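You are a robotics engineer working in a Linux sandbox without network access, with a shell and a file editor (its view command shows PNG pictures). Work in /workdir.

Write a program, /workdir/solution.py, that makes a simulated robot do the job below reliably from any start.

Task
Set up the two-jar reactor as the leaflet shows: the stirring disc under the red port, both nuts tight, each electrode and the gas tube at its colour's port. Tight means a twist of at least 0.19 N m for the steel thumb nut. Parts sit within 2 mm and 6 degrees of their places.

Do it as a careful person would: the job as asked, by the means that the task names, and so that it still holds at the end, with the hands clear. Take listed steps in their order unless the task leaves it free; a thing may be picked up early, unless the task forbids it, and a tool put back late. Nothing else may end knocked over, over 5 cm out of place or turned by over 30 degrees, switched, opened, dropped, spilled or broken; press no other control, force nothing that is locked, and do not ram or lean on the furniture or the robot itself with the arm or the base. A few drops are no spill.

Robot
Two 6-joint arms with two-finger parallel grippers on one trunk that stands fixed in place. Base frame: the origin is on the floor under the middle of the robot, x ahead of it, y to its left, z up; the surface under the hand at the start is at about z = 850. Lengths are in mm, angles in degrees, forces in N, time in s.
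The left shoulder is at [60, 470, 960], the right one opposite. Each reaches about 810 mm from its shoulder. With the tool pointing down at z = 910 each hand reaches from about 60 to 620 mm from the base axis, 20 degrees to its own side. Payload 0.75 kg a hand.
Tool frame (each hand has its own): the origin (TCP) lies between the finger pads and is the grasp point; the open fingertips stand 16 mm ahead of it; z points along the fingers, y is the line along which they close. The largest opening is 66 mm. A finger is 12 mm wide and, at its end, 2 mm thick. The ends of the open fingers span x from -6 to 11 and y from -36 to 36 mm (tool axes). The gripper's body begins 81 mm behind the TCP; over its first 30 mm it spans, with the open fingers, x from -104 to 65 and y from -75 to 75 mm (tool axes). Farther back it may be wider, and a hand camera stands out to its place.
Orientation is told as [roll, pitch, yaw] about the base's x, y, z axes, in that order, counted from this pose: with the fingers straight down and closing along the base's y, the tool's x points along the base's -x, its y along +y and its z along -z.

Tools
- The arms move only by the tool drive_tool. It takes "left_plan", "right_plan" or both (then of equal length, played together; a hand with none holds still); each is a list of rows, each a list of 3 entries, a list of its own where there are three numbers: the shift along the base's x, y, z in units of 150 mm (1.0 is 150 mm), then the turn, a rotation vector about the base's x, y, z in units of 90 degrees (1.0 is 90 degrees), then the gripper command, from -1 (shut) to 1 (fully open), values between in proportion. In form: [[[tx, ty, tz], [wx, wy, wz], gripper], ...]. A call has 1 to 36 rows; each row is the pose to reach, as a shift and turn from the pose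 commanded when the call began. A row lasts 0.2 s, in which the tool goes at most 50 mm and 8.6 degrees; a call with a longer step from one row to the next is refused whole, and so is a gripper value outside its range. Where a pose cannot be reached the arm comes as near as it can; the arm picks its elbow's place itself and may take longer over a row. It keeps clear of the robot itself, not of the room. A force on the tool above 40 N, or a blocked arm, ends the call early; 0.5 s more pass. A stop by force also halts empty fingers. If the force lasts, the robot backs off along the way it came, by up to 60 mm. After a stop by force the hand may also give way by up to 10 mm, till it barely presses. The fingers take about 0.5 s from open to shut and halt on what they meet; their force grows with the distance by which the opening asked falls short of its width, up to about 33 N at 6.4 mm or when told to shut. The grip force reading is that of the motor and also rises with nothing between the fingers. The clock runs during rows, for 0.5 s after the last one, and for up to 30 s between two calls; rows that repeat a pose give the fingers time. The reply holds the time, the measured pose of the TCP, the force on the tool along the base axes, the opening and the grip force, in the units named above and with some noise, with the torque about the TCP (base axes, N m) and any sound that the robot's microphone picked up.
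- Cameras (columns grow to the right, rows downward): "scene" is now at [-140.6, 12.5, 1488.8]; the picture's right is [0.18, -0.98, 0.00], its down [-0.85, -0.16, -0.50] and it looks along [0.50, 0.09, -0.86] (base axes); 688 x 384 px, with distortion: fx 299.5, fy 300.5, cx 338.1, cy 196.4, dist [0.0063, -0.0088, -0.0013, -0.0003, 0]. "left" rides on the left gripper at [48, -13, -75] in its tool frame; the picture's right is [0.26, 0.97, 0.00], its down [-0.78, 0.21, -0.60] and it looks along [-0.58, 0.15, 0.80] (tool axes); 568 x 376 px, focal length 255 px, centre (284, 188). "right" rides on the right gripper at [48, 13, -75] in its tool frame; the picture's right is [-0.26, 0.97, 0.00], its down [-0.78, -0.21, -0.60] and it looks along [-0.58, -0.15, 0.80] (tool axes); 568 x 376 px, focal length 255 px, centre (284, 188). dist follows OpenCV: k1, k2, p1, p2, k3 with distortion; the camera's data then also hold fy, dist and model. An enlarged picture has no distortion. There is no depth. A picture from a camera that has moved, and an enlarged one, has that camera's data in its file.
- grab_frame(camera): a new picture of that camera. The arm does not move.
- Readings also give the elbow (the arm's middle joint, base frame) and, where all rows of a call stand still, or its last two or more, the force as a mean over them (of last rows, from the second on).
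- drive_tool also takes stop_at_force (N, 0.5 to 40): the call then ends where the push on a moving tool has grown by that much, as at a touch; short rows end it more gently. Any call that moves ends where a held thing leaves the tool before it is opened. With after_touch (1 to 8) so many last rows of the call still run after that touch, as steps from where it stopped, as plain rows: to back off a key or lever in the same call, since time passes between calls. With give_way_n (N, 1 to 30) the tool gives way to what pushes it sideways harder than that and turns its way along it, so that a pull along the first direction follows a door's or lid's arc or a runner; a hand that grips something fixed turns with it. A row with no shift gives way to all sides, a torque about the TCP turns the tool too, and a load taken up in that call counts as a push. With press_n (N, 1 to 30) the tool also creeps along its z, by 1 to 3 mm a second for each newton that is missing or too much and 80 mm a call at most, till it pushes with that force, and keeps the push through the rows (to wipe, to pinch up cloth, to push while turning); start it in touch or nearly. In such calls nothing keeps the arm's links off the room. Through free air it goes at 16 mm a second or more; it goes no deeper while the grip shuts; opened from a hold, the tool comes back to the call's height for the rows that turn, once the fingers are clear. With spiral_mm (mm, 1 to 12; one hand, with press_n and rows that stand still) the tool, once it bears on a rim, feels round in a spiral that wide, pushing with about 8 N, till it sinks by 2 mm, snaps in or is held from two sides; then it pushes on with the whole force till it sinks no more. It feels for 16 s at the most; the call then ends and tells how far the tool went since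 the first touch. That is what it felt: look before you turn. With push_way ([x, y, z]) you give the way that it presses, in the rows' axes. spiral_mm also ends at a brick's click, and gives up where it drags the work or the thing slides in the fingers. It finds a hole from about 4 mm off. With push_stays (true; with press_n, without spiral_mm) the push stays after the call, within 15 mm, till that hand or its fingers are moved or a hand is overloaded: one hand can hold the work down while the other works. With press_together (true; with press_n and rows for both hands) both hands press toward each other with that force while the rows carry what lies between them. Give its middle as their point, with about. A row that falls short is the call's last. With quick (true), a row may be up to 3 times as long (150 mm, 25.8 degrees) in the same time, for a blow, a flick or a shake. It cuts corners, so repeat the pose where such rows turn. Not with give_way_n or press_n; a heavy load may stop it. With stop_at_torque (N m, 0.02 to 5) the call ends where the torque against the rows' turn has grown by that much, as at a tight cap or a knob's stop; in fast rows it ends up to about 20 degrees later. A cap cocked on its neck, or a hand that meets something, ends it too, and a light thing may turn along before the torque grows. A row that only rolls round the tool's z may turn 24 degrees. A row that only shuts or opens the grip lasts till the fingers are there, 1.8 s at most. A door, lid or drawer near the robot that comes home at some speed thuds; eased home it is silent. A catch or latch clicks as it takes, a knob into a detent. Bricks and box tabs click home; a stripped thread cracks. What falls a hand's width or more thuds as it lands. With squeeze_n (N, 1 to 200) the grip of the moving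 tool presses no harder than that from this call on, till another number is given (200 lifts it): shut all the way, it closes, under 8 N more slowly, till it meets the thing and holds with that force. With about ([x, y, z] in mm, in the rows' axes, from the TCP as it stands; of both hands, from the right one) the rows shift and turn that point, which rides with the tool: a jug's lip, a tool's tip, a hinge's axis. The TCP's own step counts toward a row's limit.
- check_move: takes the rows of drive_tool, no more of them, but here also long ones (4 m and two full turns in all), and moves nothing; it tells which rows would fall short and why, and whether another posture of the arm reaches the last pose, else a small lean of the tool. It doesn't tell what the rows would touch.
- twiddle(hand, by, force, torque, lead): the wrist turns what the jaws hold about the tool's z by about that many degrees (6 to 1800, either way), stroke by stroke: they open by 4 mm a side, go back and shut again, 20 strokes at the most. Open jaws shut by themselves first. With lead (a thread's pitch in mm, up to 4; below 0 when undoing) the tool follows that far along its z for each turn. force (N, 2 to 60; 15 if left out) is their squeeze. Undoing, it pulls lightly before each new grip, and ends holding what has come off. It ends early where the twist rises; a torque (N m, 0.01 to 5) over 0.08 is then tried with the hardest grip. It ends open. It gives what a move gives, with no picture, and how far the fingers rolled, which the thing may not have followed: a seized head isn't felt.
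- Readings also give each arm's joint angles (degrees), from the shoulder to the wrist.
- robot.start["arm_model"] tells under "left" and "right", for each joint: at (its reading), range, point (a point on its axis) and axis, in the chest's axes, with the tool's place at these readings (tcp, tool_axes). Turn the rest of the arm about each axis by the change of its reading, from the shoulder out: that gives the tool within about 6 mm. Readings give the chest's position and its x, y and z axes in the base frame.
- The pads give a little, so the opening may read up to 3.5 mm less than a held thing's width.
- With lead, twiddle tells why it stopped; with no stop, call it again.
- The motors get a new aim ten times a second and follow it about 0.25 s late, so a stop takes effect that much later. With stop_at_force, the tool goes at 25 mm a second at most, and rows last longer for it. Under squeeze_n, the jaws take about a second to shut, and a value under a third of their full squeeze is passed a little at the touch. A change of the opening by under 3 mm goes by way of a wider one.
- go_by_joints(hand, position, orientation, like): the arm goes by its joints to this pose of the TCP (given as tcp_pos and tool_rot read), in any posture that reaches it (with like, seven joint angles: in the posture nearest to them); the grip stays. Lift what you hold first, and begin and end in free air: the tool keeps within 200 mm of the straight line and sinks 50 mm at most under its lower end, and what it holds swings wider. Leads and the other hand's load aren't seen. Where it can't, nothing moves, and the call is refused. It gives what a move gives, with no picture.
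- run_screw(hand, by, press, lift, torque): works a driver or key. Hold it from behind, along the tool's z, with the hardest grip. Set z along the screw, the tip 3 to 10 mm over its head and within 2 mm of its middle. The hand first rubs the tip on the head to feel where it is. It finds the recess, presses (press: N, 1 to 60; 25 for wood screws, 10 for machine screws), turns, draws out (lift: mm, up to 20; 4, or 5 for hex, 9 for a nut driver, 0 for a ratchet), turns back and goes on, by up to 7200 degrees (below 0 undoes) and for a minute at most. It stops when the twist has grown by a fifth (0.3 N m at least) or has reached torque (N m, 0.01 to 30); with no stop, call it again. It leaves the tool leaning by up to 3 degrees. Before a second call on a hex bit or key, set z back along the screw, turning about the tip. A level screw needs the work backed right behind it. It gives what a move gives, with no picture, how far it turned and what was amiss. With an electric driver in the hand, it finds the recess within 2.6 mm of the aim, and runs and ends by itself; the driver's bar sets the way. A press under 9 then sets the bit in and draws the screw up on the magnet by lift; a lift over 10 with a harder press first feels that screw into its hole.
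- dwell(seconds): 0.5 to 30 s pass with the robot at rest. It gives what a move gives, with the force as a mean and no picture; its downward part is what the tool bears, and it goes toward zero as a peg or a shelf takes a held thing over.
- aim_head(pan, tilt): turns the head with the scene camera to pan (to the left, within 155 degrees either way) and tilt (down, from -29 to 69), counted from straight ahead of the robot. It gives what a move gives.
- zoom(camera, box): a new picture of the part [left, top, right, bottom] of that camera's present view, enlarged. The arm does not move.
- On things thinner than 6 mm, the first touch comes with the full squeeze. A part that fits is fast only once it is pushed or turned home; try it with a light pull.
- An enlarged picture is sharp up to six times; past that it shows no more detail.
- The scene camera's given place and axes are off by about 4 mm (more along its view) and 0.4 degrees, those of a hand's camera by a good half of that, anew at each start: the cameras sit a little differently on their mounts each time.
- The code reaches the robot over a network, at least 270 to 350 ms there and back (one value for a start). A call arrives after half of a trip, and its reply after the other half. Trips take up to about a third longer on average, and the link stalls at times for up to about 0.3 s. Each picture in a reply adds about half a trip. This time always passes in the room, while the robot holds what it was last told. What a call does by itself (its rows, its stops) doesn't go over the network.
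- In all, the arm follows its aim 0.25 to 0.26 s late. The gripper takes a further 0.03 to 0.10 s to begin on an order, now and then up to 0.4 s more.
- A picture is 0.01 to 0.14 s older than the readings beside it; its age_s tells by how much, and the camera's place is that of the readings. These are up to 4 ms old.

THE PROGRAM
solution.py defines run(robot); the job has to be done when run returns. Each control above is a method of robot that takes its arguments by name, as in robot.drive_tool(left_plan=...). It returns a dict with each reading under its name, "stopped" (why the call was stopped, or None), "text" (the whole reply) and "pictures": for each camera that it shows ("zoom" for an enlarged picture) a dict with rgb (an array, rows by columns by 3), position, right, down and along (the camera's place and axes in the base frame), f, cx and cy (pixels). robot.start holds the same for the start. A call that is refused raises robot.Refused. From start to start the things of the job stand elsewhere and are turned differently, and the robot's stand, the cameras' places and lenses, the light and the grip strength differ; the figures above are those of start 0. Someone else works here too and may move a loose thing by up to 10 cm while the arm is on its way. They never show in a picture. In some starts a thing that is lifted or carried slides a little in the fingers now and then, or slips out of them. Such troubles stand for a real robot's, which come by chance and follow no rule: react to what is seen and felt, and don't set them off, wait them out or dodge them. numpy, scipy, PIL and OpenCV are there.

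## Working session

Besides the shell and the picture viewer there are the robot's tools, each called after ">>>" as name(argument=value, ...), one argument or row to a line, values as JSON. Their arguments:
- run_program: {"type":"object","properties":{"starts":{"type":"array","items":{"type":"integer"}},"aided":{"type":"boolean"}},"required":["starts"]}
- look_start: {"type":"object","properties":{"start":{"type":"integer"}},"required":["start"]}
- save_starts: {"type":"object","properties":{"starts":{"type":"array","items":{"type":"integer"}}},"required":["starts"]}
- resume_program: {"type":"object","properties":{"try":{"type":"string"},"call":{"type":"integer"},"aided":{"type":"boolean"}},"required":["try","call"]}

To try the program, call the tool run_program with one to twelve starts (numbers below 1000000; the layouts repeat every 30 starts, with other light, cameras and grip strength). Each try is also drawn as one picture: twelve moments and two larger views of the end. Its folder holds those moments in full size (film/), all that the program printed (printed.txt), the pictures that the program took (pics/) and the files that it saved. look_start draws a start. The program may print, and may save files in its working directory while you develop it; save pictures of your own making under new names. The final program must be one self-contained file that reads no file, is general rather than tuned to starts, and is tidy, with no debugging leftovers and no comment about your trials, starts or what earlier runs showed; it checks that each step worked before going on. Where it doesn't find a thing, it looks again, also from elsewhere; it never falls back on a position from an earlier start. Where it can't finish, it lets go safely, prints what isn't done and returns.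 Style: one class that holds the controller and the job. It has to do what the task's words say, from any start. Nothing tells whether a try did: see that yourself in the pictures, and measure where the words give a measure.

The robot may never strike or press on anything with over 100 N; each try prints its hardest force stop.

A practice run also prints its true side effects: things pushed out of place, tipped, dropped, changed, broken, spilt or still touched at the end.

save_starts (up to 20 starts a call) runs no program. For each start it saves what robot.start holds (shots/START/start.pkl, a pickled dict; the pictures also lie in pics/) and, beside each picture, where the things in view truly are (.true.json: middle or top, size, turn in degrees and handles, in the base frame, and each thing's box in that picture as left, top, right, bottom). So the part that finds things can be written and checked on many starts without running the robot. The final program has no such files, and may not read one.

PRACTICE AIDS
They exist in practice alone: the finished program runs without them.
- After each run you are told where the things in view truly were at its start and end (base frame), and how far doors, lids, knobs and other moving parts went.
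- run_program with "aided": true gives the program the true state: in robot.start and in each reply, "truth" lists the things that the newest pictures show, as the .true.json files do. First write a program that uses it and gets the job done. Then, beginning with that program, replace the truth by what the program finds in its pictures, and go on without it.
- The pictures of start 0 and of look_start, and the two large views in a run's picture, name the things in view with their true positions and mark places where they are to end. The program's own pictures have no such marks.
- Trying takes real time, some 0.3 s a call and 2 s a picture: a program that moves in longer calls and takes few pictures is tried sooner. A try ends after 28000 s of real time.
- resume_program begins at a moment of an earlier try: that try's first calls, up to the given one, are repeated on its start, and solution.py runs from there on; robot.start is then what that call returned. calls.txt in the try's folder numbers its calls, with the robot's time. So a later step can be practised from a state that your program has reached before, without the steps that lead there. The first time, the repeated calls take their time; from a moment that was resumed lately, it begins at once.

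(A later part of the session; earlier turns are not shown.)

```bash
cd /workdir; cat src/d_robot.py
```

```text
# ---------------------------------------------------------------- the robot at work

class Trouble(Exception):
    """A step didn't go as it should."""


class Reactor:
    """Drives the two arms through the steps of the leaflet."""

    def __init__(self, robot):
        self.robot = robot
        self.reply = robot.start
        self.arms = [self.new_arm(name) for name in SIDES]
        self.board = body('board', BOARD)
        self.stand = body('stand', STAND)
        self.shades = [body('rack', RACK_SHADE), body('leaflet', LEAFLET, LEAFLET_POSE)]
        self.ground = np.full(CELLS, TABLE, np.float32)
        self.mapped = None, None
        self.unknown = [body('unknown', [block((-100, -400, 0), (130, 480, 135))])]
        self.loose = []
        self.placed = []
        self.todo = [copy(step) for step in STEPS]
        self.spots = self.likely = self.wish = None
        self.lost_at = np.full(2, np.inf)
        self.upset = set()
        self.rockings = 0
        self.unrest = 0
        self.dice = np.random.default_rng(0)
        self.note(robot.start)
        for arm in self.arms:
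            picture = robot.start['pictures'][arm.name]
            arm.aim = arm.read
            arm.told_mount = inv(shift(*arm.shoulder) @ arm.read) @ told_pose(picture)

    def new_arm(self, name):
        start = self.robot.start
        shoulder = np.add(start['chest position'], start['arm_model'][name]['point'][1])
        return Record(name=name, side=SIDES[name], shoulder=shoulder, base=None, read=None,
                      errors=np.zeros(39), cov=np.diag(ERROR_SIZES ** 2), seen_at=np.zeros(6),
                      mount=camera_mount(SIDES[name]), tip=np.eye(4), opening=WIDEST,
                      width=WIDEST, force=np.zeros(3), lag=np.zeros(6), held=None, parked=False,
                      calibrated=False)

    # ------------------------------------------------------------ readings and the arms' model

    def note(self, reply):
        self.reply = reply
        for arm in self.arms:
            turn = Rotation.from_euler('xyz', reply[arm.name + '_tool_rot'], degrees=True)
            place = reply[arm.name + '_tcp_pos'] - arm.shoulder
            arm.read = framed(turn.as_matrix() @ DOWN[:3, :3], place)
            arm.width = reply[arm.name + '_grip_width']
            arm.force = np.array(reply[arm.name + '_wrist_force'])
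            arm.twist = -arm.read[:3, Z] @ reply[arm.name + '_wrist_torque']
        return reply

    def tool(self, arm, joints=None):
        """Where the tool truly is in the work frame, now or at these joint readings."""
        joints = inverse(arm.read) if joints is None else joints
        return arm.base @ forward(joints, arm.errors)[0] @ arm.tip

    def rough_joints(self, arm, tools):
        return inverse(inv(arm.base @ shift(*arm.errors[SHIFTS][:3])) @ tools) - arm.errors[OFFSETS]

    def joints_for(self, arm, tool):
        """The joint readings at which the tool truly has this pose."""
        joints = self.rough_joints(arm, tool)
        goal = inv(arm.base) @ tool @ inv(arm.tip)
        scale = np.array([1, 1, 1, 200, 200, 200])
        for _ in range(6):
            pose, slopes = forward(joints, arm.errors)
            J = slopes[:, OFFSETS] * scale[:, None]
            joints = joints + np.linalg.solve(J.T @ J + 30 * np.eye(6),
                                              J.T @ (gap(goal, pose) * scale))
        return joints

    def reading_for(self, arm, tool):
        return forward(self.joints_for(arm, tool))[0]

    # ------------------------------------------------------------ moving

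    def drive(self, arm, steps, **options):
        """One call with a row for each step, a shift and a turn from the pose last commanded."""
        rows = [[list(step[:3] / 150), list(step[3:] / (90 * DEG)), 2 * arm.opening / WIDEST - 1]
                for step in steps]
        self.note(self.robot.drive_tool(**{arm.name + '_plan': rows}, **options))
        arm.aim = arm.read if self.reply['stopped'] else nudged(arm.aim, steps[-1])
        return self.reply['stopped']

    def send(self, arm, path, rest=0, eager=10, **options):
        """Drives through poses as the arm reads them; tells why it was stopped, if it was.

        A joint trails its command by FRICTION_LAG, so one that turns round gets that much extra,
        the sooner the more eager the move is.
        """
        path = list(path) + [path[-1]] * rest
        while path:
            joints = start = inverse(arm.read)
            steps, lag, last = [np.zeros(6)], arm.lag, arm.read
            while path and len(steps) < 33 and norm(steps[-1][3:]) < 115 * DEG:
                lag = np.clip(lag + eager * (inverse(path[0]) - joints), -FRICTION_LAG, FRICTION_LAG)
                joints = inverse(path.pop(0))
                pose = forward(joints + lag - arm.lag)[0]
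                rows = int((norm(gap(pose, last).reshape(2, 3), axis=1) / LONGEST_ROW).max()) + 1
                steps += list(np.linspace(steps[-1], gap(pose, arm.read), rows + 1)[1:])
                last = pose
            stopped = self.drive(arm, steps[1:], **options)
            end = inverse(arm.read)
            short = np.where(abs(end - start) > .5 * DEG, 0, joints - end)
            arm.lag = np.clip(lag + short, -FRICTION_LAG, FRICTION_LAG)
            if stopped:
                return stopped
        return None

    def glide(self, arm, goal, pace=25, **options):
        """Moves the tool straight to goal, by pace mm a row at the most."""
        path = stepped(straight(arm.read, self.reading_for(arm, goal)), pace)
        return self.send(arm, path, **options)

    def settle(self, arm, goal, across, along):
        """Glides to goal again and again, till the tool comes to rest near enough to it."""
        for count in range(9):
            miss = gap(goal, self.tool(arm)) / (1 + max(count - 2, 0) / 4)
            if norm(miss[:2]) < across and abs(miss[Z]) < along and norm(miss[3:]) < 1.5 * DEG:
                return
            eager = 10 if count == 0 and norm(miss[:3]) > 3 else .7
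            if self.glide(arm, goal, 12, rest=CREEP_ROWS, eager=eager):
                return

    def grip(self, arm, opening, **options):
        arm.opening = float(np.clip(opening, 0, WIDEST))
        self.drive(arm, [np.zeros(6)] * 2, **options)

    def check_hold(self, arm):
        if arm.held and not fits(arm.held.name, arm.width):
            raise Trouble('the %s slipped out of the fingers' % arm.held.name)

    def terrain(self, but=None, things=None):
        """The height map of the things as they stand, or of those given, but for one."""
        things = without(things or [self.stand, *self.unknown, *self.loose, *self.placed], but)
        key = [b.pose.round(1).tolist() for b in things]
        if key != self.mapped[0]:
            self.mapped = key, widened(piled(self.ground, things))
        return self.mapped[1]

    def strain(self, arm, tools):
        """How ill the arm takes these tool poses: 0 at ease, infinite out of reach."""
        joints = self.rough_joints(arm, tools)
        low, high = JOINT_RANGE
        spare = np.minimum(joints - low, high - joints) / DEG
        spare[..., 2] -= np.maximum(-arm.errors[2], 0) / DEG
        cost = (np.maximum(1 - spare / [20, 15, 32, 90, 30, 40], 0) ** 2) @ [9, 9, 26, 9, 12, 9]
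        return np.where(spare.min(-1) < 0, np.inf, cost)

    def posture_cost(self, arm, tools, opening, terrain, tight=False):
        """Strain and lack of room at each of these tool poses; in a tight spot any room will do."""
        cost = self.strain(arm, tools)
        possible = np.isfinite(cost)
        points, wish = hand_points(opening)
        points = carry(tools[possible], points)
        share = (clearance(terrain, points, .6 * (wish - 4)) / wish).min(-1, initial=1)
        lack = np.where(share < .3, np.inf, 80 * (1 - share) ** 2)
        if tight:
            room = clearance(terrain, points).min(-1, initial=9)
            lack = np.minimum(lack, np.where(room < 0, np.inf, 160 - 12 * room))
        cost[possible] += lack
        return cost

    def climb(self, arm, tool, height):
        """The way from a pose up to a height, drawn in where the arm's reach demands it."""
        wrist = point(tool, z=-LINKS[5, Z]) - arm.base[:3, 3]
        reach = max(norm(wrist), EASY_REACH)

        def way(t):
            rise = t * max(height - tool[Z, 3], 0)
            excess = norm(wrist[:2]) - max(reach ** 2 - (wrist[Z] + rise) ** 2, 0) ** .5
            return shift(*-max(excess, 0) * unit(wrist[:2]), rise) @ tool
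        return way

    def climbing_room(self, arm, tool, height, points, terrain):
        """The least room of the points where that way leaves the vertical."""
        tools = np.array(list(map(self.climb(arm, tool, height), np.linspace(0, 1, 16))))
        tools = tools[norm(tools[:, :2, 3] - tool[:2, 3], axis=1) > 1]
        return clearance(terrain, carry(tools, points)).min(initial=MARGINS[-1])

    def travel(self, arm, goal, pace=35):
        """Takes the tool to goal over everything that stands in the way."""
        if arm.parked:
            for other in self.arms:
                if other is not arm:
                    self.park(other)
        arm.parked = False
        if not arm.held and arm.opening < arm.width - 3:
            self.grip(arm, arm.opening)
        terrain = self.terrain()
        points = hand_points(max(arm.opening, arm.width))[0]
        if arm.held:
            points = np.r_[points, carry(arm.held.pose, skin(arm.held.solids, 8))]

        def room(tools):
            spots = carry(np.array(tools), points)
            return sum(clearance(terrain, spots, below).min() for below in (0, 8, 20))

        start = self.tool(arm)
        if arm.opening > arm.width + 3 and room([start]) < 9:
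            opening, arm.opening = arm.opening, arm.width
            self.glide(arm, self.climb(arm, start, start[Z, 3] + 35)(1))
            start, arm.opening = self.tool(arm), opening
        wanted = min(room([start]), room([goal]))
        best = None
        for height in np.arange(min(start[Z, 3], goal[Z, 3]), 360, 20):
            up, down = self.climb(arm, start, height), self.climb(arm, goal, height)
            first, last = self.joints_for(arm, up(1)), self.joints_for(arm, down(1))
            swing = np.linspace(first, last, max(10, int(abs(last - first).max() / .05)))
            tools = [self.tool(arm, q) for q in swing]
            length = norm(np.diff([t[:3, 3] for t in tools], axis=0), axis=1).sum()
            lack = (3 * MARGINS[-1] if length > 60 else wanted) - room(tools)
            if best is None or lack < best[0]:
                best = lack, up, first, last, down
            if lack <= 0:
                break
        _, up, first, last, down = best
        path = (stepped(lambda t: self.reading_for(arm, up(t)), pace, 0)
                + stepped(lambda t: forward(first + t * (last - first))[0], pace)
                + stepped(lambda t: self.reading_for(arm, down(1 - t)), pace * .7, 0))
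        if self.send(arm, path):
            self.check_hold(arm)
            raise Trouble('the %s arm was stopped on its way' % arm.name)

    def park(self, arm, ahead=270, out=10):
        """Takes the hand up and out to its own side."""
        if not arm.parked:
            self.travel(arm, arm.base @ shift(ahead, out * arm.side, 210) @ DOWN)
            arm.parked = True

    # ------------------------------------------------------------ looking

    def picture(self, arm, points=None, margin=0):
        """A view of the hand's camera; with points, enlarged to them and a margin round them."""
        if points is None:
            picture = self.robot.grab_frame(camera=arm.name)['pictures'][arm.name]
            arm.read = shift(*-arm.shoulder) @ told_pose(picture) @ inv(arm.told_mount)
        else:
            whole = view_of(self.robot.start['pictures'][arm.name], self.tool(arm) @ arm.mount)
            size = np.array(whole.rgb.shape[1::-1])
            pixels = project(whole, carry(shift(*point(compass(4), margin).T), points))
            pixels = np.clip(pixels.reshape(-1, 2), 0, size)
            half = size * np.clip(((np.ptp(pixels, axis=0) + 14) / size).max(), 1 / 6, 1) / 2
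            middle = np.clip((pixels.min(0) + pixels.max(0)) / 2, half, size - half)
            box = np.clip(np.r_[middle - half, middle + half], 0, np.r_[size, size])
            picture = self.robot.zoom(camera=arm.name, box=box.tolist())['pictures']['zoom']
        return self.aimed(arm, view_of(picture, None))

    def aimed(self, arm, view):
        """The view with its pose and its covers set from where the hand now is."""
        tool = self.tool(arm)
        view.pose = tool @ arm.mount
        view.covers = [body('fingers', finger_covers(arm.width), tool)]
        return view

    def landmarks(self):
        return [self.board, self.stand] + [b for b in self.placed if b.name == 'lid']

    def things(self, *but):
        """The things that can't be seen through, but for some."""
        every = [self.board, self.stand, *self.shades, *self.loose, *self.placed]
        return [b for b in without(every, *but) if b.name != 'jar']

    def look(self, arm):
        """Takes a picture and calibrates the arm by the board and the stand in it."""
        view = self.picture(arm)
        joints = inverse(arm.read)
        keep = np.ones(39)
        keep[REMAINDER] = np.exp(-norm(joints - arm.seen_at) / .5)
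        arm.errors = arm.errors * keep
        arm.cov = arm.cov * np.outer(keep, keep) + np.diag((1 - keep ** 2) * ERROR_SIZES ** 2)
        arm.seen_at = joints

        view = self.aimed(arm, view)
        pose, slopes = forward(joints, arm.errors)
        pose = arm.base @ pose
        expected = slopes @ arm.cov @ slopes.T
        marks = self.landmarks()
        others = self.things(*marks) + (moved([arm.held], self.tool(arm)) if arm.held else [])
        found = search([view], marks, pose[:3, 3], expected, others)
        view.found = found
        if found.count > 40 and found.score > (.5 if arm.calibrated else .62):
            arm.calibrated = True
            seen = inv(arm.base) @ inv(motion(found.step, pose[:3, 3])) @ pose
            before = arm.errors
            for _ in range(3):
                pose, slopes = forward(joints, arm.errors)
                gain = arm.cov @ slopes.T @ inv(slopes @ arm.cov @ slopes.T)
                arm.errors = before + gain @ (gap(seen, pose) + slopes @ (arm.errors - before))
            gained = np.eye(39) - gain @ slopes
            arm.cov = gained @ arm.cov @ gained.T + gain @ found.cov @ gain.T
        return self.aimed(arm, view)

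    def find_fingers(self, arm, views):
        """Learns from views with the fingers open where the fingertips lie from the camera."""
        nominal = camera_mount(arm.side)
        views = [Record(**{**vars(view), 'pose': nominal, 'covers': []}) for view in views]
        fingers = [body('fingers', finger_edges(arm.width))]
        found = search(views, fingers, nominal[:3, 3], spread(2.2, .15))
        arm.tip = motion(found.step, nominal[:3, 3])
        arm.mount = inv(arm.tip) @ nominal
        self.trace('fingers', found)
        return found.score > .6

    def vantage(self, arm, target, distance, like=DOWN):
        """A free tool pose, turned much like like, that points at target from that far."""
        yaws, tilts = np.meshgrid(np.arange(-180, 180, 15) * DEG, np.arange(-40, 61, 10) * DEG)
        turns = np.r_[[framed(like[:3, :3], (0, 0, 0))],
                      spin(Z, yaws.ravel()) @ spin(Y, -tilts.ravel()) @ DOWN]
        unlike = Rotation.from_matrix(turns[:, :3, :3] @ like[:3, :3].T).magnitude() / DEG
        terrain, things = self.terrain(), self.things()
        options = []
        for farther in (0, 30, 70):
            tools = shift(*target) @ turns @ shift(z=-distance - farther)
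            cost = self.posture_cost(arm, shift(z=-8) @ tools, WIDEST, terrain)
            cost += unlike / 4 + (lean(turns @ DOWN) / 15) ** 2 + farther / 8
            options += [(c, tool) for c, tool in zip(cost, tools) if np.isfinite(c)]
        options.sort(key=lambda option: option[0])
        for _, tool in options[:150]:
            eye = (tool @ arm.mount)[:3, 3]
            if not hidden(things, eye, np.array([target + 22 * unit(eye - target)]))[0]:
                return tool
        if not options:
            raise Trouble('the %s hand has no place to look from' % arm.name)
        return options[0][1]

    def find_stand(self):
        """Sets the work frame from the scene camera, with the hands out of its way."""
        for arm in self.arms:
            arm.base = shift(*arm.shoulder - [350, 0, MAT_HEIGHT])
            self.glide(arm, self.climb(arm, self.tool(arm), 300)(1), 30)
        height, width = self.robot.start['pictures']['scene']['rgb'].shape[:2]
        for ahead, out in ((270, 10), (170, -40), (300, -120)):
            for arm in self.arms:
                arm.parked = False
                self.park(arm, ahead, out)
            picture = self.robot.zoom(camera='scene', box=[0, 0, width, height])['pictures']['zoom']
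            view = view_of(picture, told_pose(picture))
            origin, score = board_place(view, [self.board, self.stand], self.shades)
            self.trace('board', origin, score)
            if score > .25:
                break
        else:
            raise Trouble('the set-up board is not in view')
        for arm in self.arms:
            arm.base = shift(*arm.shoulder - origin)
        bases = [body('base', [tube(105, -110, -50), tube(70, -50, 60)], arm.base)
                 for arm in self.arms]
        self.ground = piled(bare_table(), [self.board, self.shades[1], *bases])
        self.spots = np.r_[free_ground(self.terrain(things=[self.stand]), 16, 6),
                           grid((30, 110), (-370, -150), 16, RACK_TOP)] + 12 * UP
        self.likely = np.exp(-np.maximum(past_mat(self.spots)[0], 0) / 70)
        self.wish = self.likely.copy()

    def calibrate(self, arm):
        """Shows the stand to the hand's camera from several sides."""
        views = []
        for x, y in ((0, 50), (-55, 130), (40, 250), (60, 60), (-40, 0), (0, 120), (0, -40)):
            self.travel(arm, self.vantage(arm, np.array([x, y * arm.side, 0.]), 200))
            views.append(self.scan(arm))
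            if len(views) > 2 and arm.calibrated and self.find_fingers(arm, views):
                return
        raise Trouble('the %s hand does not see the stand' % arm.name)

    # ------------------------------------------------------------ finding the parts

    def missing(self, name):
        """Whether fewer of these parts are known than are needed."""
        return (sum(step.name == name for step in STEPS)
                > sum(b.name == name for b in self.loose + self.placed))

    def recognise(self, arm, thing, doubt):
        """Takes an enlarged picture of a thing and, if it is there, corrects its pose."""
        view = self.picture(arm, extent(thing), 2 * doubt)
        others = self.things(thing)
        found = matched(view, thing, others, doubt)
        if any(b is thing for b in self.loose):
            found.good = confirms(thing.name, found)
        else:
            found.good = convincing(view, thing.name, found, others)
        if found.good:
            thing.pose = found.pose
        self.trace('see_' + thing.name, view, [part(thing.name, found.pose)], found, found.good, found.pose, getattr(thing, 'share', ''))
        return found

    def vacant(self, name, spots):
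        """At which spots such a part could stand without running into one that is known."""
        free = np.ones(spots.shape[:-1], bool)
        for b in self.loose + [b for b in self.placed if b.name in SMALL_PARTS]:
            if b.name not in LONG_PARTS:
                least = (GRIPS[b.name].width + GRIPS[name].width * (name != 'lid')) / 2 - 4
                free &= norm(spots[..., :2] - middle(b)[:2], axis=-1) > least
        return free

    def guesses(self, view, name, lying):
        """Where the view may show such a part, apart from the things that are known."""
        spots = np.empty((0, 3)) if lying else np.reshape(SLOTS.get(name, []), (-1, 3))
        if lying or name not in (*PORTS, 'bridge'):
            terrain = self.terrain(things=[self.stand, *self.loose, *self.placed])
            room = 0 if name == 'lid' else .3 * GRIPS[name].width
            spots = np.r_[spots, free_ground(terrain, 2 if room < 10 else 3, room)]
            if name in self.upset and name in SMALL_PARTS:
                lids = [b for b in self.loose + self.placed if b.name == 'lid']
                spots = np.vstack([spots, *(carry(lid.pose, LID_FACE) for lid in lids)])
        spots = spots[self.vacant(name, spots)]
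        return hints(view, name, spots, resting_poses(name, lying), self.things())

    def scan(self, arm):
        """Takes a picture, and a closer one of each place where it may show a missing part."""
        view = self.look(arm)
        if arm.calibrated:
            for name, look in LOOKS.items():
                for lying in (False, True) if name in self.upset and look.lying else (False,):
                    for guess in self.guesses(view, name, lying) if self.missing(name) else ():
                        if (self.missing(name) and self.recognise(arm, guess, 3).good
                                and self.vacant(name, middle(guess))):
                            self.loose.append(guess)
            self.wish[in_sight(view, self.spots, self.things())] *= .25
        return view

    def outlooks(self):
        """Poses of the hands over the table, the spots that each one shows, and its ease."""
        turns = spin(Z, np.arange(-90, 91, 45)[:, None] * DEG) @ spin(Y, np.array([15, -5, -30]) * DEG)
        places = shift(*grid((-140, 221), (-480, 541), 60, 195).T)
        tools = (places[:, None, None] @ turns @ DOWN).reshape(-1, 4, 4)
        terrain, things = self.terrain(), self.things()
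        options = []
        for arm in self.arms:
            view = view_of(self.robot.start['pictures'][arm.name], None)
            costs = self.posture_cost(arm, shift(z=-10) @ tools, WIDEST, terrain)
            for tool, cost in zip(tools[costs < 8], costs[costs < 8]):
                view.pose = tool @ arm.mount
                view.covers = [body('fingers', finger_covers(WIDEST), tool)]
                options.append((arm, tool, in_sight(view, self.spots, things), 1 - cost / 30))
        return map(np.array, zip(*options))

    def look_for(self, names):
        """Looks from one place after another, where most is yet unseen, till the parts are found."""
        if not any(map(self.missing, names)):
            return
        arms, tools, shown, ease = self.outlooks()
        rarity = (shown.sum(0) + 5.) ** -.5
        for count in range(24):
            if count == 5:
                self.upset.add('bushing')
                self.wish += self.likely / 2
            busy = np.array([.6 if arm.parked else 1 for arm in arms])
            k = (shown @ (self.wish * rarity) * ease * busy).argmax()
            ease[k] = 0
            arms[k].opening = WIDEST
            self.travel(arms[k], tools[k])
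            self.scan(arms[k])
            if not any(map(self.missing, names)):
                return
        self.upset.update(names)

    def forget(self, thing):
        """Notes that a thing isn't where it was, so that it is looked for round there first."""
        self.loose, self.placed = without(self.loose, thing), without(self.placed, thing)
        self.lost_at = middle(thing)[:2]
        self.upset.add(thing.name)
        apart = norm(self.spots[:, :2] - self.lost_at, axis=1)
        self.wish = np.exp(-apart / 60) + .02 * self.likely
```

```bash
cd /workdir; sed -n 1,330p src/e_handling.py
```

```text
    # ------------------------------------------------------------ planning

    def easiest(self, arm, tools, lift, costs, points, terrain):
        """The least cost of these tool poses, with the way up from them, and its index."""
        options = [(np.inf, 0)]
        for k in np.argsort(costs)[:3]:
            if costs[k] < min(options)[0]:
                room = self.climbing_room(arm, lift @ tools[k], 330, points, terrain)
                if room >= 0:
                    options.append((costs[k] + np.interp(room, [0, 1.5, 9], [90, 35, 0]), k))
        return min(options)

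    def plan(self, thing, steps, terrain=None, tight=False):
        """The easiest way to take a thing and to lower it into the seat of one of the steps."""
        name, depth = thing.name, steps[0].depth
        terrain = terrain or self.terrain(thing)
        count = {'lid': 1, 'bridge': 2}.get(name, 24)
        turns = compass(72 if tight else count)
        seats = np.concatenate([step.seat @ compass(count) for step in steps])
        extras = np.repeat([step.cost for step in steps], count)
        extras = extras + self.unrest * self.dice.random(len(extras))
        low = shift(z=depth + 5 if name == 'disc' and depth else 0)
        lift, hover = shift(z=rise(thing)), shift(z=depth + HOVER)
        opening = min(GRIPS[name].width + (7 if tight else 10), WIDEST)
        best = Record(cost=np.inf)
        for hold in holds(name, tight):
            picks, places = thing.pose @ turns @ hold.pose, self.stand.pose @ seats @ hold.pose
            points = np.r_[hand_points(opening)[0], carry(inv(hold.pose), skin(thing.solids, 8))]
            for arm in self.arms:
                cost = hold.cost + 4 * max(hold.tilt - steps[0].tilt, 0)
                if cost + extras.min() >= best.cost:
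                    continue
                costs = (self.posture_cost(arm, picks, opening, terrain, tight)
                         + self.strain(arm, lift @ picks) / 2)
                costs[cost + extras.min() + costs >= best.cost] = np.inf
                taking, i = self.easiest(arm, picks, lift, costs, points, terrain)
                if taking == np.inf:
                    continue
                costs = (self.posture_cost(arm, low @ places, opening - 4, terrain)
                         + self.strain(arm, hover @ places) + extras)
                giving, j = self.easiest(arm, places, hover, costs, points, terrain)
                if cost + taking + giving < best.cost:
                    best = Record(arm=arm, thing=thing, cost=cost + taking + giving, hold=hold,
                                  turn=turns[i], seat=seats[j], depth=depth, opening=opening)
        return best

    def scene_at(self, step):
        """The things as they will stand when a step comes."""
        before = self.todo[:[s is step for s in self.todo].index(True)]
        gone = {s.name for s in before} - {step.name}
        return ([self.stand, *self.placed] + [b for b in self.loose if b.name not in gone]
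                + [part(s.name, self.stand.pose @ s.seat) for s in before])

    def stopovers(self, thing):
        """Lists of places where a thing may be set down on its way: upright, or still lying."""
        name, back = thing.name, inv(self.stand.pose)
        if name == 'lid':
            return [[place(name, back @ shift(LID_CLEAR_X, thing.pose[Y, 3]), 0)]]
        if name == 'bridge':
            return []
        if name in PORTS:
            port = self.stand.pose @ LID_SEAT @ shift(*PORTS['blue'], LID_TOP)
            taken = np.array([middle(b)[:2] for b in self.loose + self.placed if b.name in PORTS])
            return [[place(name, back @ hole @ shift(z=-SHAFTS[name]), SHAFTS[name])
                     for hole in holes if norm(taken - hole[:2, 3], axis=1).min() > 15]
                    for holes in ([port], [shift(*at, RACK_TOP) for at in RACK_SLOTS])]
        rests = [np.eye(4)[None]]
        if lean(thing.pose) > 45 and LOOKS[name].lying:
            rests.append(resting_poses(name, True)[[7, 9, 11]])
        terrain, points = self.terrain(thing), skin(thing.solids, 8)
        return [[place(name, back @ pose, 0) for spot in SPARE_SPOTS for pose in shift(*spot) @ poses
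                 if clearance(terrain, carry(pose, points), -1).min() > 8] for poses in rests]

    def detour(self, thing, step):
        """The easiest way to a place from which the thing is easily taken for its step."""
        now, later = self.terrain(thing), self.terrain(thing, self.scene_at(step))
        ways = [Record(cost=np.inf)]
        for spots in self.stopovers(thing):
            for spot in spots:
                there = part(thing.name, self.stand.pose @ spot.seat)
                spot.cost = self.plan(there, [step], later).cost
            spots = sorted(spots, key=lambda spot: spot.cost)[:8]
            if spots and spots[0].cost < 2 * AWKWARD:
                ways.append(self.plan(thing, spots, now))
                if ways[-1].cost < spots[0].cost + AWKWARD:
                    break
                if thing.name in SMALL_PARTS:
                    ways.append(self.plan(thing, spots, now, True))
        return min(ways, key=lambda way: way.cost)

    # ------------------------------------------------------------ picking

    def examine(self, arm, thing, like):
        """Looks at a thing from close by and corrects its pose."""
        arm.opening = WIDEST
        long = thing.name in LONG_PARTS
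        for distance, doubt in ((70, 3), (120, 6)):
            self.travel(arm, self.vantage(arm, top_of(thing), distance + 40 * long, like))
            self.look(arm)
            if self.recognise(arm, thing, doubt + 3 * long).good:
                return
        self.forget(thing)
        raise Trouble('the %s is not where it was' % thing.name)

    def take(self, way):
        """Grips a thing and lifts it free."""
        arm, thing, g = way.arm, way.thing, GRIPS[way.thing.name]
        self.trace('plan', thing.name, arm.name, way.hold.tilt, way.cost, thing.pose, way.seat, way.hold.sway)
        on_thing = way.turn @ way.hold.pose
        self.examine(arm, thing, thing.pose @ on_thing)
        over = overhang(thing, thing.pose @ on_thing) + 5
        arm.opening = way.opening
        self.travel(arm, shift(z=over + 8) @ thing.pose @ on_thing)
        seen = self.recognise(arm, thing, 1.5)
        if seen.count > 25 and seen.score < .6 * LOOKS[thing.name].match:
            self.forget(thing)
            raise Trouble('the %s has gone from under the hand' % thing.name)
        goal = thing.pose @ on_thing
        self.settle(arm, shift(z=over) @ goal, 1.5, 4)
        self.glide(arm, shift(z=3) @ goal, 8, rest=CREEP_ROWS)
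        self.settle(arm, goal, 1.2, 1)
        self.grip(arm, 0)
        self.trace('grip', gap(self.tool(arm), goal), arm.width)
        if not fits(thing.name, arm.width):
            self.grip(arm, way.opening)
            self.glide(arm, shift(z=over + 10) @ goal)
            self.forget(thing)
            raise Trouble('the fingers missed the ' + thing.name)
        held = inv(self.tool(arm)) @ thing.pose @ way.turn
        held[Y, 3] -= point(held, z=g.floor + g.depth)[Y]
        arm.held, arm.sway = part(thing.name, held), abs(way.hold.sway)
        arm.source = thing.pose @ way.turn, rise(thing) - 10 if stands_in_hole(thing) else 0
        self.loose = without(self.loose, thing)
        self.glide(arm, shift(z=rise(thing)) @ self.tool(arm), 8)
        self.check_hold(arm)
        self.checkpoint()

    def pull_out(self):
        """Draws the lid away from the rack, with the shut fingertips hooked in its ports in turn."""
        for lid in [b for b in self.loose if b.name == 'lid' and b.pose[Z, 3] < 10] * 5:
            ports = carry(lid.pose, np.array([[*at, LID_TOP] for at in PORTS.values()]))
            ports = [min(end, key=lambda port: port[X]) for end in (ports[:2], ports[2:])]
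            other, port = sorted(ports, key=lambda port: port[X])
            pull = shift(max(LID_CLEAR_X - 16 - port[X], -45))
            if pull[X, 3] > -8:
                return
            yaws, tilts = np.meshgrid(np.arange(-30, 31, 10) * DEG, np.arange(25, 46, 5) * DEG)
            tools = (shift(*port) @ spin(Z, yaws.ravel()) @ spin(Y, -tilts.ravel()) @ DOWN
                     @ shift(1 - FINGER_EDGE, 0, -FINGER_TIP))
            terrain = self.terrain(lid)
            costs = [self.posture_cost(arm, tools, 0, terrain) + (abs(yaws) + tilts).ravel() * 5
                     + self.posture_cost(arm, pull @ tools, 0, terrain) for arm in self.arms]
            k, i = np.unravel_index(np.argmin(costs), np.shape(costs))
            arm, tool = self.arms[k], tools[i]
            self.trace('pull', arm.name, tool, costs[k][i], pull)
            if costs[k][i] == np.inf:
                return
            before = lid.pose
            self.examine(arm, lid, tool)
            tool = shift(*point(lid.pose @ inv(before), *port) - port) @ tool
            arm.opening = 0
            self.travel(arm, shift(z=12) @ tool)
            self.settle(arm, shift(z=2) @ tool, 1, 2)
            self.send(arm, [arm.read] * 5, press_n=4, push_way=self.downward(arm))
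            tool = self.tool(arm)
            path = stepped(straight(arm.read, self.reading_for(arm, pull @ tool)), 4)
            self.send(arm, path, 1, press_n=4, push_way=self.downward(arm))
            drawn = gap(self.tool(arm), tool)[:3]
            self.glide(arm, shift(z=20) @ self.tool(arm), 8)
            swing = np.cross(port - other, drawn)[Z] / norm(port - other) ** 2
            lid.pose = motion([0, 0, 0, 0, 0, swing], other) @ lid.pose
            self.examine(arm, lid, tool)

    # ------------------------------------------------------------ placing

    def measure_held(self, arm):
        """Corrects the pose of the held part in the hand, where it may have slid.

        The flat disc's outline tells little of a slight tilt, so only a large one counts for it.
        """
        tool = self.tool(arm)
        thing, = moved([arm.held], tool)
        view = self.picture(arm, extent(thing), 5)
        pivot = point(tool, PAD_MIDDLE, 0, 10)
        give = .03 if thing.name == 'disc' else 1
        tries = []
        for slide, turn in ((1.5, 3 * give), (5, 10 * give), (4, 25)):
            cov = spread((slide, .4 + arm.sway / 20, slide), (give + arm.sway / 2, turn, .7))
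            tries.append(search([view], [thing], pivot, turned_spread(cov, tool), self.things()))
            found = tries[np.argmax([t.score / 1.15 ** k for k, t in enumerate(tries)])]
            if len(tries) > 1 and found.score > .5:
                break
        thing.pose = motion(found.step, pivot) @ thing.pose
        self.trace('held', view, [thing], *tries)
        if found.score < .3:
            raise Trouble('the %s is not seen in the hand' % thing.name)
        arm.held.pose = inv(tool) @ thing.pose

    def peek(self, arm, over, marks):
        """A tool pose near over, and turned like it, from which the marks show past the part."""
        offsets = np.r_[grid((-90, 91), (-90, 91), 15), grid((-90, 91), (-90, 91), 15, 25)]
        view = view_of(self.robot.start['pictures'][arm.name], over @ arm.mount)
        spots = (marks - offsets[:, None]).reshape(-1, 3)
        covers = [body('fingers', finger_covers(arm.width), over), *moved([arm.held], over)]
        shown = in_frame(view, project(view, spots), 15) & ~hidden(covers, view.pose[:3, 3], spots)
        tools = shift(*offsets.T) @ over
        room = clearance(self.terrain(), carry(tools, extent(arm.held)), 8).min(1)
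        costs = (self.posture_cost(arm, tools, arm.width, self.terrain()) + 100 * (room < 9)
                 + norm(offsets, axis=1) / 6 - 40 * shown.reshape(len(offsets), -1).mean(1))
        return tools[costs.argmin()] if np.isfinite(costs.min()) else over

    def find_seat(self, arm, seat, marks):
        """The seat as this hand sees it, and a close view of it; follows the stand if it slid."""
        hosts = [self.stand] + [b for b in self.placed if b.name in ('lid', 'bushing')]
        others = self.things(*hosts) + (moved([arm.held], self.tool(arm)) if arm.held else [])
        centre = marks.mean(0)
        wide, close = self.look(arm), self.picture(arm, marks, 22)
        for slide, turn, least, match in ((2.5, 1, 30, .4), (14, 5, 200, .5)):
            cov = spread((slide, slide, .4), (.15, .15, turn))
            found = search([wide, close], hosts, centre, cov, others)
            self.trace('host', close, moved(hosts, motion(found.step, centre)), found)
            if found.count > least and found.score > match:
                break
        else:
            return seat, close
        slide = motion(found.step * [1, 1, 0, 0, 0, 1], centre)
        if norm(found.step[:2]) + 100 * abs(found.step[5]) > 1.5:
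            for thing in [self.stand, *self.placed]:
                thing.pose = slide @ thing.pose
        return shift(z=found.step[Z]) @ slide @ seat, close

    def line_up(self, arm, seat, depth):
        """Brings the held part over its seat; gives the seat as this hand sees it."""
        marks = carry(shift(z=depth) @ seat, mouth_marks(arm.held.name))
        hover = shift(z=depth + HOVER)
        self.travel(arm, self.peek(arm, hover @ seat @ inv(arm.held.pose), marks), 30)
        self.measure_held(arm)
        if (abs(point(inv(self.stand.pose) @ seat)[:2]) < STAND[0].b[:2]).all():
            seat = self.find_seat(arm, seat, marks)[0]
        else:
            self.look(arm)
        self.travel(arm, hover @ seat @ inv(arm.held.pose), 20)
        return seat

    def downward(self, arm):
        """The true way down, in the axes of the readings."""
        lower = self.reading_for(arm, shift(z=-5) @ self.tool(arm))
        return unit(lower[:3, 3] - arm.read[:3, 3]).tolist()

    def miss(self, arm, seat):
        """How far the held part is from its seat."""
        return gap(self.tool(arm) @ arm.held.pose, seat)

    def sink(self, arm, seat, drop):
        """Lowers the held part by drop and steers it toward the axis of its seat."""
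        step = self.miss(arm, seat) * [-.8, -.8, 0, 0, 0, -.8] - [0, 0, drop, 0, 0, 0]
        tool = self.tool(arm)
        return self.glide(arm, motion(step, (tool @ arm.held.pose)[:3, 3]) @ tool, 4, eager=0)

    def insert(self, arm, seat, mouths):
        """Lowers the held part into its seat, slowly at the heights where it enters an opening.

        Where it bears on a rim, it is lifted, measured anew and set down a little to one side.
        """
        self.settle(arm, shift(z=mouths[0] + 9) @ seat @ inv(arm.held.pose), 1.2, 3)
        self.check_hold(arm)
        heading = np.arctan2(*self.tool(arm)[1::-1, X])
        for peck in PECKS:
            aim = shift(*point(spin(Z, heading), *peck)) @ seat
            height, slack, free = self.miss(arm, seat)[Z], 0., max(arm.force[Z], 0)
            for _ in range(40):
                mouth = max([m for m in mouths if m - 2.5 < height], default=-9)
                drop = np.clip(min(height - mouth - 6, height + 1), 2.2, 12)
                if self.sink(arm, aim, drop):
                    self.check_hold(arm)
                    raise Trouble('the %s was stopped on its way in' % arm.held.name)
                before, height = height, self.miss(arm, seat)[Z]
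                slack = slack + drop - (before - height) if before - height < .5 * drop else 0
                self.trace('down', self.miss(arm, aim), slack, arm.force)
                at_rim = min(abs(height - np.array(mouths))) < 2.5
                most = 4 if height < 1.5 else 6 if height < 3 or at_rim else 13
                if height < -1.5 or slack > most or arm.force[Z] - free > HARDEST_PUSH:
                    break
            if arm.held.name == 'jar' and 3 < height < mouths[0] + 2:
                self.send(arm, [arm.read] * 2, press_n=4, spiral_mm=3, push_way=self.downward(arm))
                height, slack = self.miss(arm, seat)[Z] - 1, 0
                self.trace('spiral', self.miss(arm, aim), self.reply['stopped'])
            self.drive(arm, [np.array([0, 0, max(slack - 1, 0), 0, 0, 0])])
            if height < 3:
                return
            self.settle(arm, shift(z=height + 8) @ aim @ inv(arm.held.pose), 3, 2.5)
            self.trace('stall', height)
            self.measure_held(arm)
        raise Trouble('the %s does not go in' % arm.held.name)

    def drop_in(self, arm, seat, depth):
        """Lowers the disc into the jar as far as the fingers fit, and lets it go level."""
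        fingers = carry(inv(arm.held.pose), hand_points(GRIPS['disc'].width + 2.5)[0])
        dip = fingers[norm(fingers[:, :2], axis=1) > JAR_BORE - 1.5, Z].min() - 1
        goal = shift(z=depth - dip) @ seat @ inv(arm.held.pose)
        self.settle(arm, shift(z=dip) @ goal, 1, 3)
        self.check_hold(arm)
        self.glide(arm, shift(z=4) @ goal, 6, rest=CREEP_ROWS)
        self.settle(arm, goal, .7, 1.5)
        self.trace('over', self.miss(arm, seat), arm.force, dip)
        self.release(arm, 2.5, dip + 12)

    def release(self, arm, play=8, clear=12):
        """Opens the fingers and lifts them off the part."""
        thing, = moved([arm.held], self.tool(arm))
        self.grip(arm, GRIPS[thing.name].width + play)
        arm.held = None
        self.glide(arm, shift(z=overhang(thing, self.tool(arm)) + clear) @ self.tool(arm), 8)

    def set_down(self, arm, seat, depth):
        """Puts the held part into a seat of that depth, or on the ground; gives it as it is left."""
        name = arm.held.name
        seat = self.line_up(arm, seat, depth)
        if name == 'disc' and depth:
            self.drop_in(arm, seat, depth)
        elif depth:
            shelf = [RACK_SHELF] if depth > RACK_SHELF and seat[Z, 3] < 20 else []
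            self.insert(arm, seat, [depth, SECOND_MOUTH.get(name, depth), *shelf])
            self.release(arm)
        else:
            self.glide(arm, shift(z=3) @ seat @ inv(arm.held.pose), 5, rest=CREEP_ROWS)
            self.settle(arm, shift(z=-.8) @ seat @ inv(arm.held.pose), 2, 1.2)
            self.release(arm)
        self.loose.append(part(name, seat))
```

```bash
cd /workdir; sed -n 331,660p src/e_handling.py
```

```text
        return self.loose[-1]

    def rock(self, arm, seat):
        """Tips the held jar to four sides in free air, so that a disc on its edge falls over.

        The last of them is the side that will lie under the red port.
        """
        x, y, _ = point(inv(seat), *PORTS['red'])
        sides = spin(Z, np.arctan2(y, x) + np.array([90, -90, 180, 0]) * DEG)
        tips = np.r_[[np.eye(4)], sides @ spin(Y, 42 * DEG) @ inv(sides)]
        places = shift(*grid((-150, 51), (-250, 251), 50, 150).T)[:, None] @ compass(12)
        tools = places.reshape(-1, 1, 4, 4) @ tips @ inv(arm.held.pose)
        costs = self.posture_cost(arm, tools.reshape(-1, 4, 4), WIDEST, self.terrain())
        upright, *tipped = tools[np.minimum(costs, 1e4).reshape(-1, len(tips)).sum(1).argmin()]
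        self.travel(arm, upright)
        for tool in tipped:
            self.travel(arm, tool)
            self.travel(arm, upright)

    def shift_to(self, way, rocked=False):
        self.take(way)
        if rocked:
            self.rock(way.arm, way.seat)
        return self.set_down(way.arm, self.stand.pose @ way.seat, way.depth)

    def nearer_arm(self, pose):
        return min(self.arms, key=lambda arm: norm(arm.base[:2, 3] - pose[:2, 3]))

    def sighting(self, arm, thing, like):
        """Looks at a part that should sit in the reactor; gives the fit if it shows about there.

        From one side a disc on its edge may look like a flat one, so it has to pass in two views.
        """
        arm.opening = WIDEST
        disc = thing.name == 'disc'
        cov = spread((8, 8, .6), 1) if disc else spread((1.3, 1.3, 2.5), (2, 2, .5))
        on_stand, passed = inv(self.stand.pose) @ thing.pose, 0
        for distance, turn in ((70, 0), (70, 80), (120, -40), (120, 20)):
            thing.pose = self.stand.pose @ on_stand
            distance += 40 * (disc or thing.name in LONG_PARTS)
            self.travel(arm, self.vantage(arm, top_of(thing), distance, spin(Z, turn * DEG) @ like))
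            seat, view = self.find_seat(arm, thing.pose, extent(thing))
            found = search([view], [part(thing.name, seat)], point(seat), cov, self.things(thing))
            found.pose = motion(found.step, point(seat)) @ seat
            self.trace('sits_' + thing.name, view, [part(thing.name, found.pose)], found)
            passed += found.score * found.count > FLAT_MATCH if disc else confirms(thing.name, found)
            if passed == (2 if disc else 1):
                return found
        return None

    # ------------------------------------------------------------ the nuts

    def nut_grip(self, arm, nut):
        """The most upright tool pose that the arm reaches on a nut that is down on the lid."""
        spot = nut.pose[:2, 3]
        outward = np.arctan2(*(spot - arm.base[:2, 3])[::-1])
        for tilt in np.arange(0, 30) * DEG:
            tool = (shift(*spot, POST_TOP + LID_TOP + 8.5) @ spin(Z, outward) @ spin(Y, -tilt)
                    @ DOWN @ shift(z=3.5 - FINGER_TIP))
            if self.joints_for(arm, shift(z=12) @ tool)[2] > 30 * DEG:
                break
        return tool

    def nut_height(self, arm, nut):
        """Looks at a nut on its stud, corrects its place and tells how high it is over the lid."""
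        seen = self.sighting(arm, nut, self.nut_grip(arm, nut))
        if not seen:
            self.forget(nut)
            raise Trouble('the nut is not seen on its stud')
        nut.pose = shift(*seen.pose[:2, 3], nut.pose[Z, 3])
        return np.clip(seen.pose[Z, 3] - POST_TOP - LID_TOP, 0, NUT_DROP)

    def reset_aim(self, arm):
        """Commands the present pose outright, so that the commanded pose is known exactly."""
        pose = arm.read
        turn = Rotation.from_matrix(pose[:3, :3] @ DOWN[:3, :3].T).as_euler('xyz', degrees=True)
        with suppress(self.robot.Refused):
            self.note(self.robot.go_by_joints(
                hand=arm.name, position=list(pose[:3, 3] + arm.shoulder), orientation=list(turn),
                like=self.reply[arm.name + '_joint angles']))
            arm.aim = pose

    def roll(self, arm, angle, pace, **options):
        """Turns the last joint alone to an angle, by pace a row; tells why it was stopped."""
        turn = angle - inverse(arm.read)[5]
        turns = np.linspace(0, turn, min(2 + int(abs(turn) / pace), 36))
        return self.drive(arm, np.outer(turns, np.r_[0, 0, 0, arm.aim[:3, Z]]), **options)

    def close_on_nut(self, arm, tool, opening):
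        """Grips a nut on its stud and bears down a little, so that the hand can't lift it off."""
        self.settle(arm, tool, 1, 1.3)
        self.grip(arm, opening)
        self.trace('gripped', gap(self.tool(arm), tool), arm.width, arm.force)
        if arm.width < GRIPS['nut'].width - 3:
            raise Trouble('the fingers missed the nut on its stud')
        self.glide(arm, shift(z=-1) @ self.tool(arm))

    def leave_nut(self, arm):
        """Opens the fingers and lifts them straight up."""
        self.grip(arm, NUT_OPENING)
        self.glide(arm, shift(z=25) @ self.tool(arm), 8)

    def run_down(self, arm, nut):
        """Turns a nut down its stud with a light grip, stroke by stroke, till it resists."""
        height = self.nut_height(arm, nut)
        tool = self.nut_grip(arm, nut)
        rest = self.joints_for(arm, tool)[5]
        swing = min(1.6 * np.arcsin(6 / max(lean(tool @ DOWN), 6)), 140 * DEG)
        arm.opening = NUT_OPENING
        self.travel(arm, shift(z=height + 20) @ tool)
        self.reset_aim(arm)
        self.trace('screw', arm.name, lean(tool @ DOWN), height)
        self.checkpoint()
        for _ in range(int((height + 4) / PITCH * np.pi / swing) + 2):
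            self.grip(arm, NUT_OPENING)
            self.glide(arm, shift(z=height + 7) @ tool @ spin(Z, inverse(arm.read)[5] - rest), 8)
            self.roll(arm, -swing, 23 * DEG)
            start = shift(z=height) @ tool @ spin(Z, -swing - rest)
            self.trace('back', gap(self.tool(arm), start), arm.twist)
            self.close_on_nut(arm, start, GRIPS['nut'].width - 4.5)
            stopped = self.roll(arm, swing, (18 if height > 1.5 else 8) * DEG, stop_at_torque=.15)
            height = max(height - PITCH * (inverse(arm.read)[5] + swing) / (2 * np.pi), 0)
            nut.pose[Z, 3] = POST_TOP + LID_TOP + height
            self.trace('turned', (inverse(arm.read)[5] + swing) / DEG, height, gap(self.tool(arm), tool)[:3], arm.twist, arm.force, (stopped or '')[-90:-50])
            if stopped:
                break
        self.leave_nut(arm)

    def tighten(self, arm, nut):
        """Turns a nut by small steps with the full grip; gives the most twist that it bore."""
        height = self.nut_height(arm, nut)
        tool = shift(z=height / 2) @ self.nut_grip(arm, nut)
        arm.opening = NUT_OPENING
        self.travel(arm, shift(z=15) @ tool)
        self.close_on_nut(arm, tool, 0)
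        step = np.r_[0, 0, 0, 2 * DEG * arm.read[:3, Z]]
        borne = last = 0
        for count in range(36):
            stopped = self.drive(arm, [step] * 3)
            borne, last = max(borne, min(last, arm.twist)), arm.twist
            self.trace('tight', inverse(arm.read)[5] / DEG, arm.twist, gap(self.tool(arm), tool)[:3], stopped)
            if stopped or borne > TIGHT or (count > 16 and borne < .1):
                break
        self.drive(arm, [-step])
        self.leave_nut(arm)
        return borne

    def screw_on(self, nut):
        """Runs a nut that sits on its stud down to the lid and tightens it."""
        arm = self.nearer_arm(nut.pose)
        self.run_down(arm, nut)
        if self.tighten(arm, nut) < TIGHT:
            raise Trouble('the nut does not get tight')
        nut.pose[Z, 3] = POST_TOP + LID_TOP
        if self.nut_height(arm, nut) > 2.5:
            raise Trouble('the nut is not seen down on the lid')

    # ------------------------------------------------------------ the job

    def make_room(self):
        """Moves the small parts that the growing reactor would shut in."""
        for thing in [b for b in self.loose if b.name in SMALL_PARTS]:
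            steps = [s for s in self.todo if s.name == thing.name]
            cost = min(self.plan(thing, [step], self.terrain(thing, self.scene_at(step))).cost
                       for step in steps)
            if cost > AWKWARD:
                way = self.detour(thing, steps[-1])
                if way.cost + 10 < cost:
                    self.shift_to(way)

    def check_seated(self, arm, thing):
        """Makes sure by a picture that a part sits where it was put."""
        seen = self.sighting(arm, thing, self.tool(arm))
        if not seen:
            self.forget(thing)
            raise Trouble('the %s is not seen in its place' % thing.name)
        aside = abs(seen.step[:2]).max() * (thing.name != 'disc')
        if max(aside, seen.step[Z]) > 2.5 or norm(seen.step[3:5]) > 5 * DEG:
            thing.pose = seen.pose
            raise Trouble('the %s does not sit right' % thing.name)

    def count_in(self, step, thing, seat):
        """Counts a part to the reactor."""
        step.part = part(thing.name, self.stand.pose @ seat)
        self.loose = without(self.loose, thing)
        self.placed.append(step.part)

    def fell_in(self, step):
        """Whether a part that was lost near its seat is seen to sit there."""
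        thing, wish = part(step.name, self.stand.pose @ step.seat), self.wish
        if not self.missing(step.name) or norm(thing.pose[:2, 3] - self.lost_at) > 40:
            return False
        self.loose.append(thing)
        try:
            self.check_seated(self.nearer_arm(thing.pose), thing)
        except Trouble:
            self.wish = wish
            return False
        self.count_in(step, thing, step.seat)
        return True

    def put_in(self, step):
        """Fetches a part, by way of a better place if it lies awkwardly, and seats it."""
        self.look_for([step.name])
        things = [b for b in self.loose if b.name == step.name]
        if not things:
            raise Trouble('a %s is not found' % step.name)
        self.pull_out()
        seat = point(self.stand.pose @ step.seat)
        things = [b for b in things if norm(point(b.pose) - seat) < 20] or things
        way = min((self.plan(thing, [step]) for thing in things), key=lambda way: way.cost)
        if step.name == 'disc' and lean(way.thing.pose) > 5:
            way.cost += 2 * AWKWARD
        if way.cost > AWKWARD:
            other = min((self.detour(thing, step) for thing in things), key=lambda way: way.cost)
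            if other.cost + 10 < way.cost:
                way = self.plan(self.shift_to(other), [step])
        if way.cost == np.inf:
            raise Trouble('there is no way to take the ' + step.name)
        thing = self.shift_to(way, step.rocked)
        if step.name != 'disc':
            self.check_seated(way.arm, thing)
        self.count_in(step, thing, way.seat)

    def rock_first(self, disc):
        """Puts a step before the others, in which the disc's jar is rocked and seated again."""
        jar = min((b for b in self.placed if b.name == 'jar'),
                  key=lambda jar: norm(point(jar.pose) - point(disc.pose)))
        self.placed = without(self.placed, jar)
        self.loose.append(jar)
        self.todo.insert(0, place('jar', inv(self.stand.pose) @ jar.pose, WELL_TOP - FLOOR))
        self.todo[0].rocked = True
        self.rockings += 1

    def do_step(self):
        """Does the next step of the leaflet, or what is left of it."""
        step = self.todo[0]
        if not any(b is step.part for b in self.placed) and not self.fell_in(step):
            self.put_in(step)
        if step.name == 'nut':
            self.screw_on(step.part)
        if step.name == 'disc':
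            arm = self.nearer_arm(step.part.pose)
            if not self.sighting(arm, step.part, DOWN):
                if self.rockings < 2:
                    return self.rock_first(step.part)
                print('The disc was let go inside its jar, but is not seen to lie flat.')
        self.step_done()
        self.todo.pop(0)

    def let_go(self):
        """Empties the hands: what they hold goes back to where it was taken from."""
        for arm in self.arms:
            if arm.held:
                self.grip(arm, 0)
                if fits(arm.held.name, arm.width):
                    with suppress(Trouble, self.robot.Refused):
                        self.set_down(arm, *arm.source)
            if arm.held:
                if fits(arm.held.name, arm.width):
                    with suppress(Trouble, self.robot.Refused):
                        self.lay_down(arm)
                self.forget(*moved([arm.held], self.tool(arm)))
                self.release(arm)

    def lay_down(self, arm):
        """Lowers the held part to the freest of the spare spots, however it lies in the hand."""
        thing, = moved([arm.held], self.tool(arm))
        foot = np.r_[middle(thing)[:2], extent(thing)[:, Z].min()]
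        tools = shift(*(np.c_[SPARE_SPOTS, np.ones(len(SPARE_SPOTS))] - foot).T) @ self.tool(arm)
        room = clearance(self.terrain(), carry(tools, extent(arm.held))).min(1)
        costs = self.posture_cost(arm, tools, arm.width, self.terrain()) - 5 * room
        self.travel(arm, tools[costs.argmin()], 20)

    def persist(self, action, *arguments):
        """Does something, and after a mishap again, each time a little differently."""
        for attempt in range(ATTEMPTS):
            self.unrest = 5 * attempt
            try:
                return action(*arguments)
            except (Trouble, self.robot.Refused) as trouble:
                print('Mishap: %s.' % trouble)
                self.trace('trouble', trouble)
                self.let_go()
        raise Trouble('%d attempts have failed' % ATTEMPTS)

    def survey(self):
        """Finds the board, calibrates the arms and finds the parts."""
        self.find_stand()
        for arm in self.arms:
            self.persist(self.calibrate, arm)
        self.persist(self.look_for, LOOKS)
        self.unknown = []

    def work(self):
        """Does the steps of the leaflet in their order."""
        try:
            self.survey()
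            with suppress(Trouble):
                self.persist(self.pull_out)
                self.persist(self.make_room)
            while self.todo:
                self.persist(self.do_step)
            print('All steps of the leaflet are done.')
        except (Trouble, self.robot.Refused) as trouble:
            print('Stopped: %s.' % trouble)
            print('Not done:', ', '.join(step.name for step in self.todo))
        for arm in self.arms:
            with suppress(Trouble, self.robot.Refused):
                self.park(arm)

    def trace(self, *items):
        pass

    def checkpoint(self):
        pass

    def step_done(self):
        pass


def run(robot):
    Reactor(robot).work()
```

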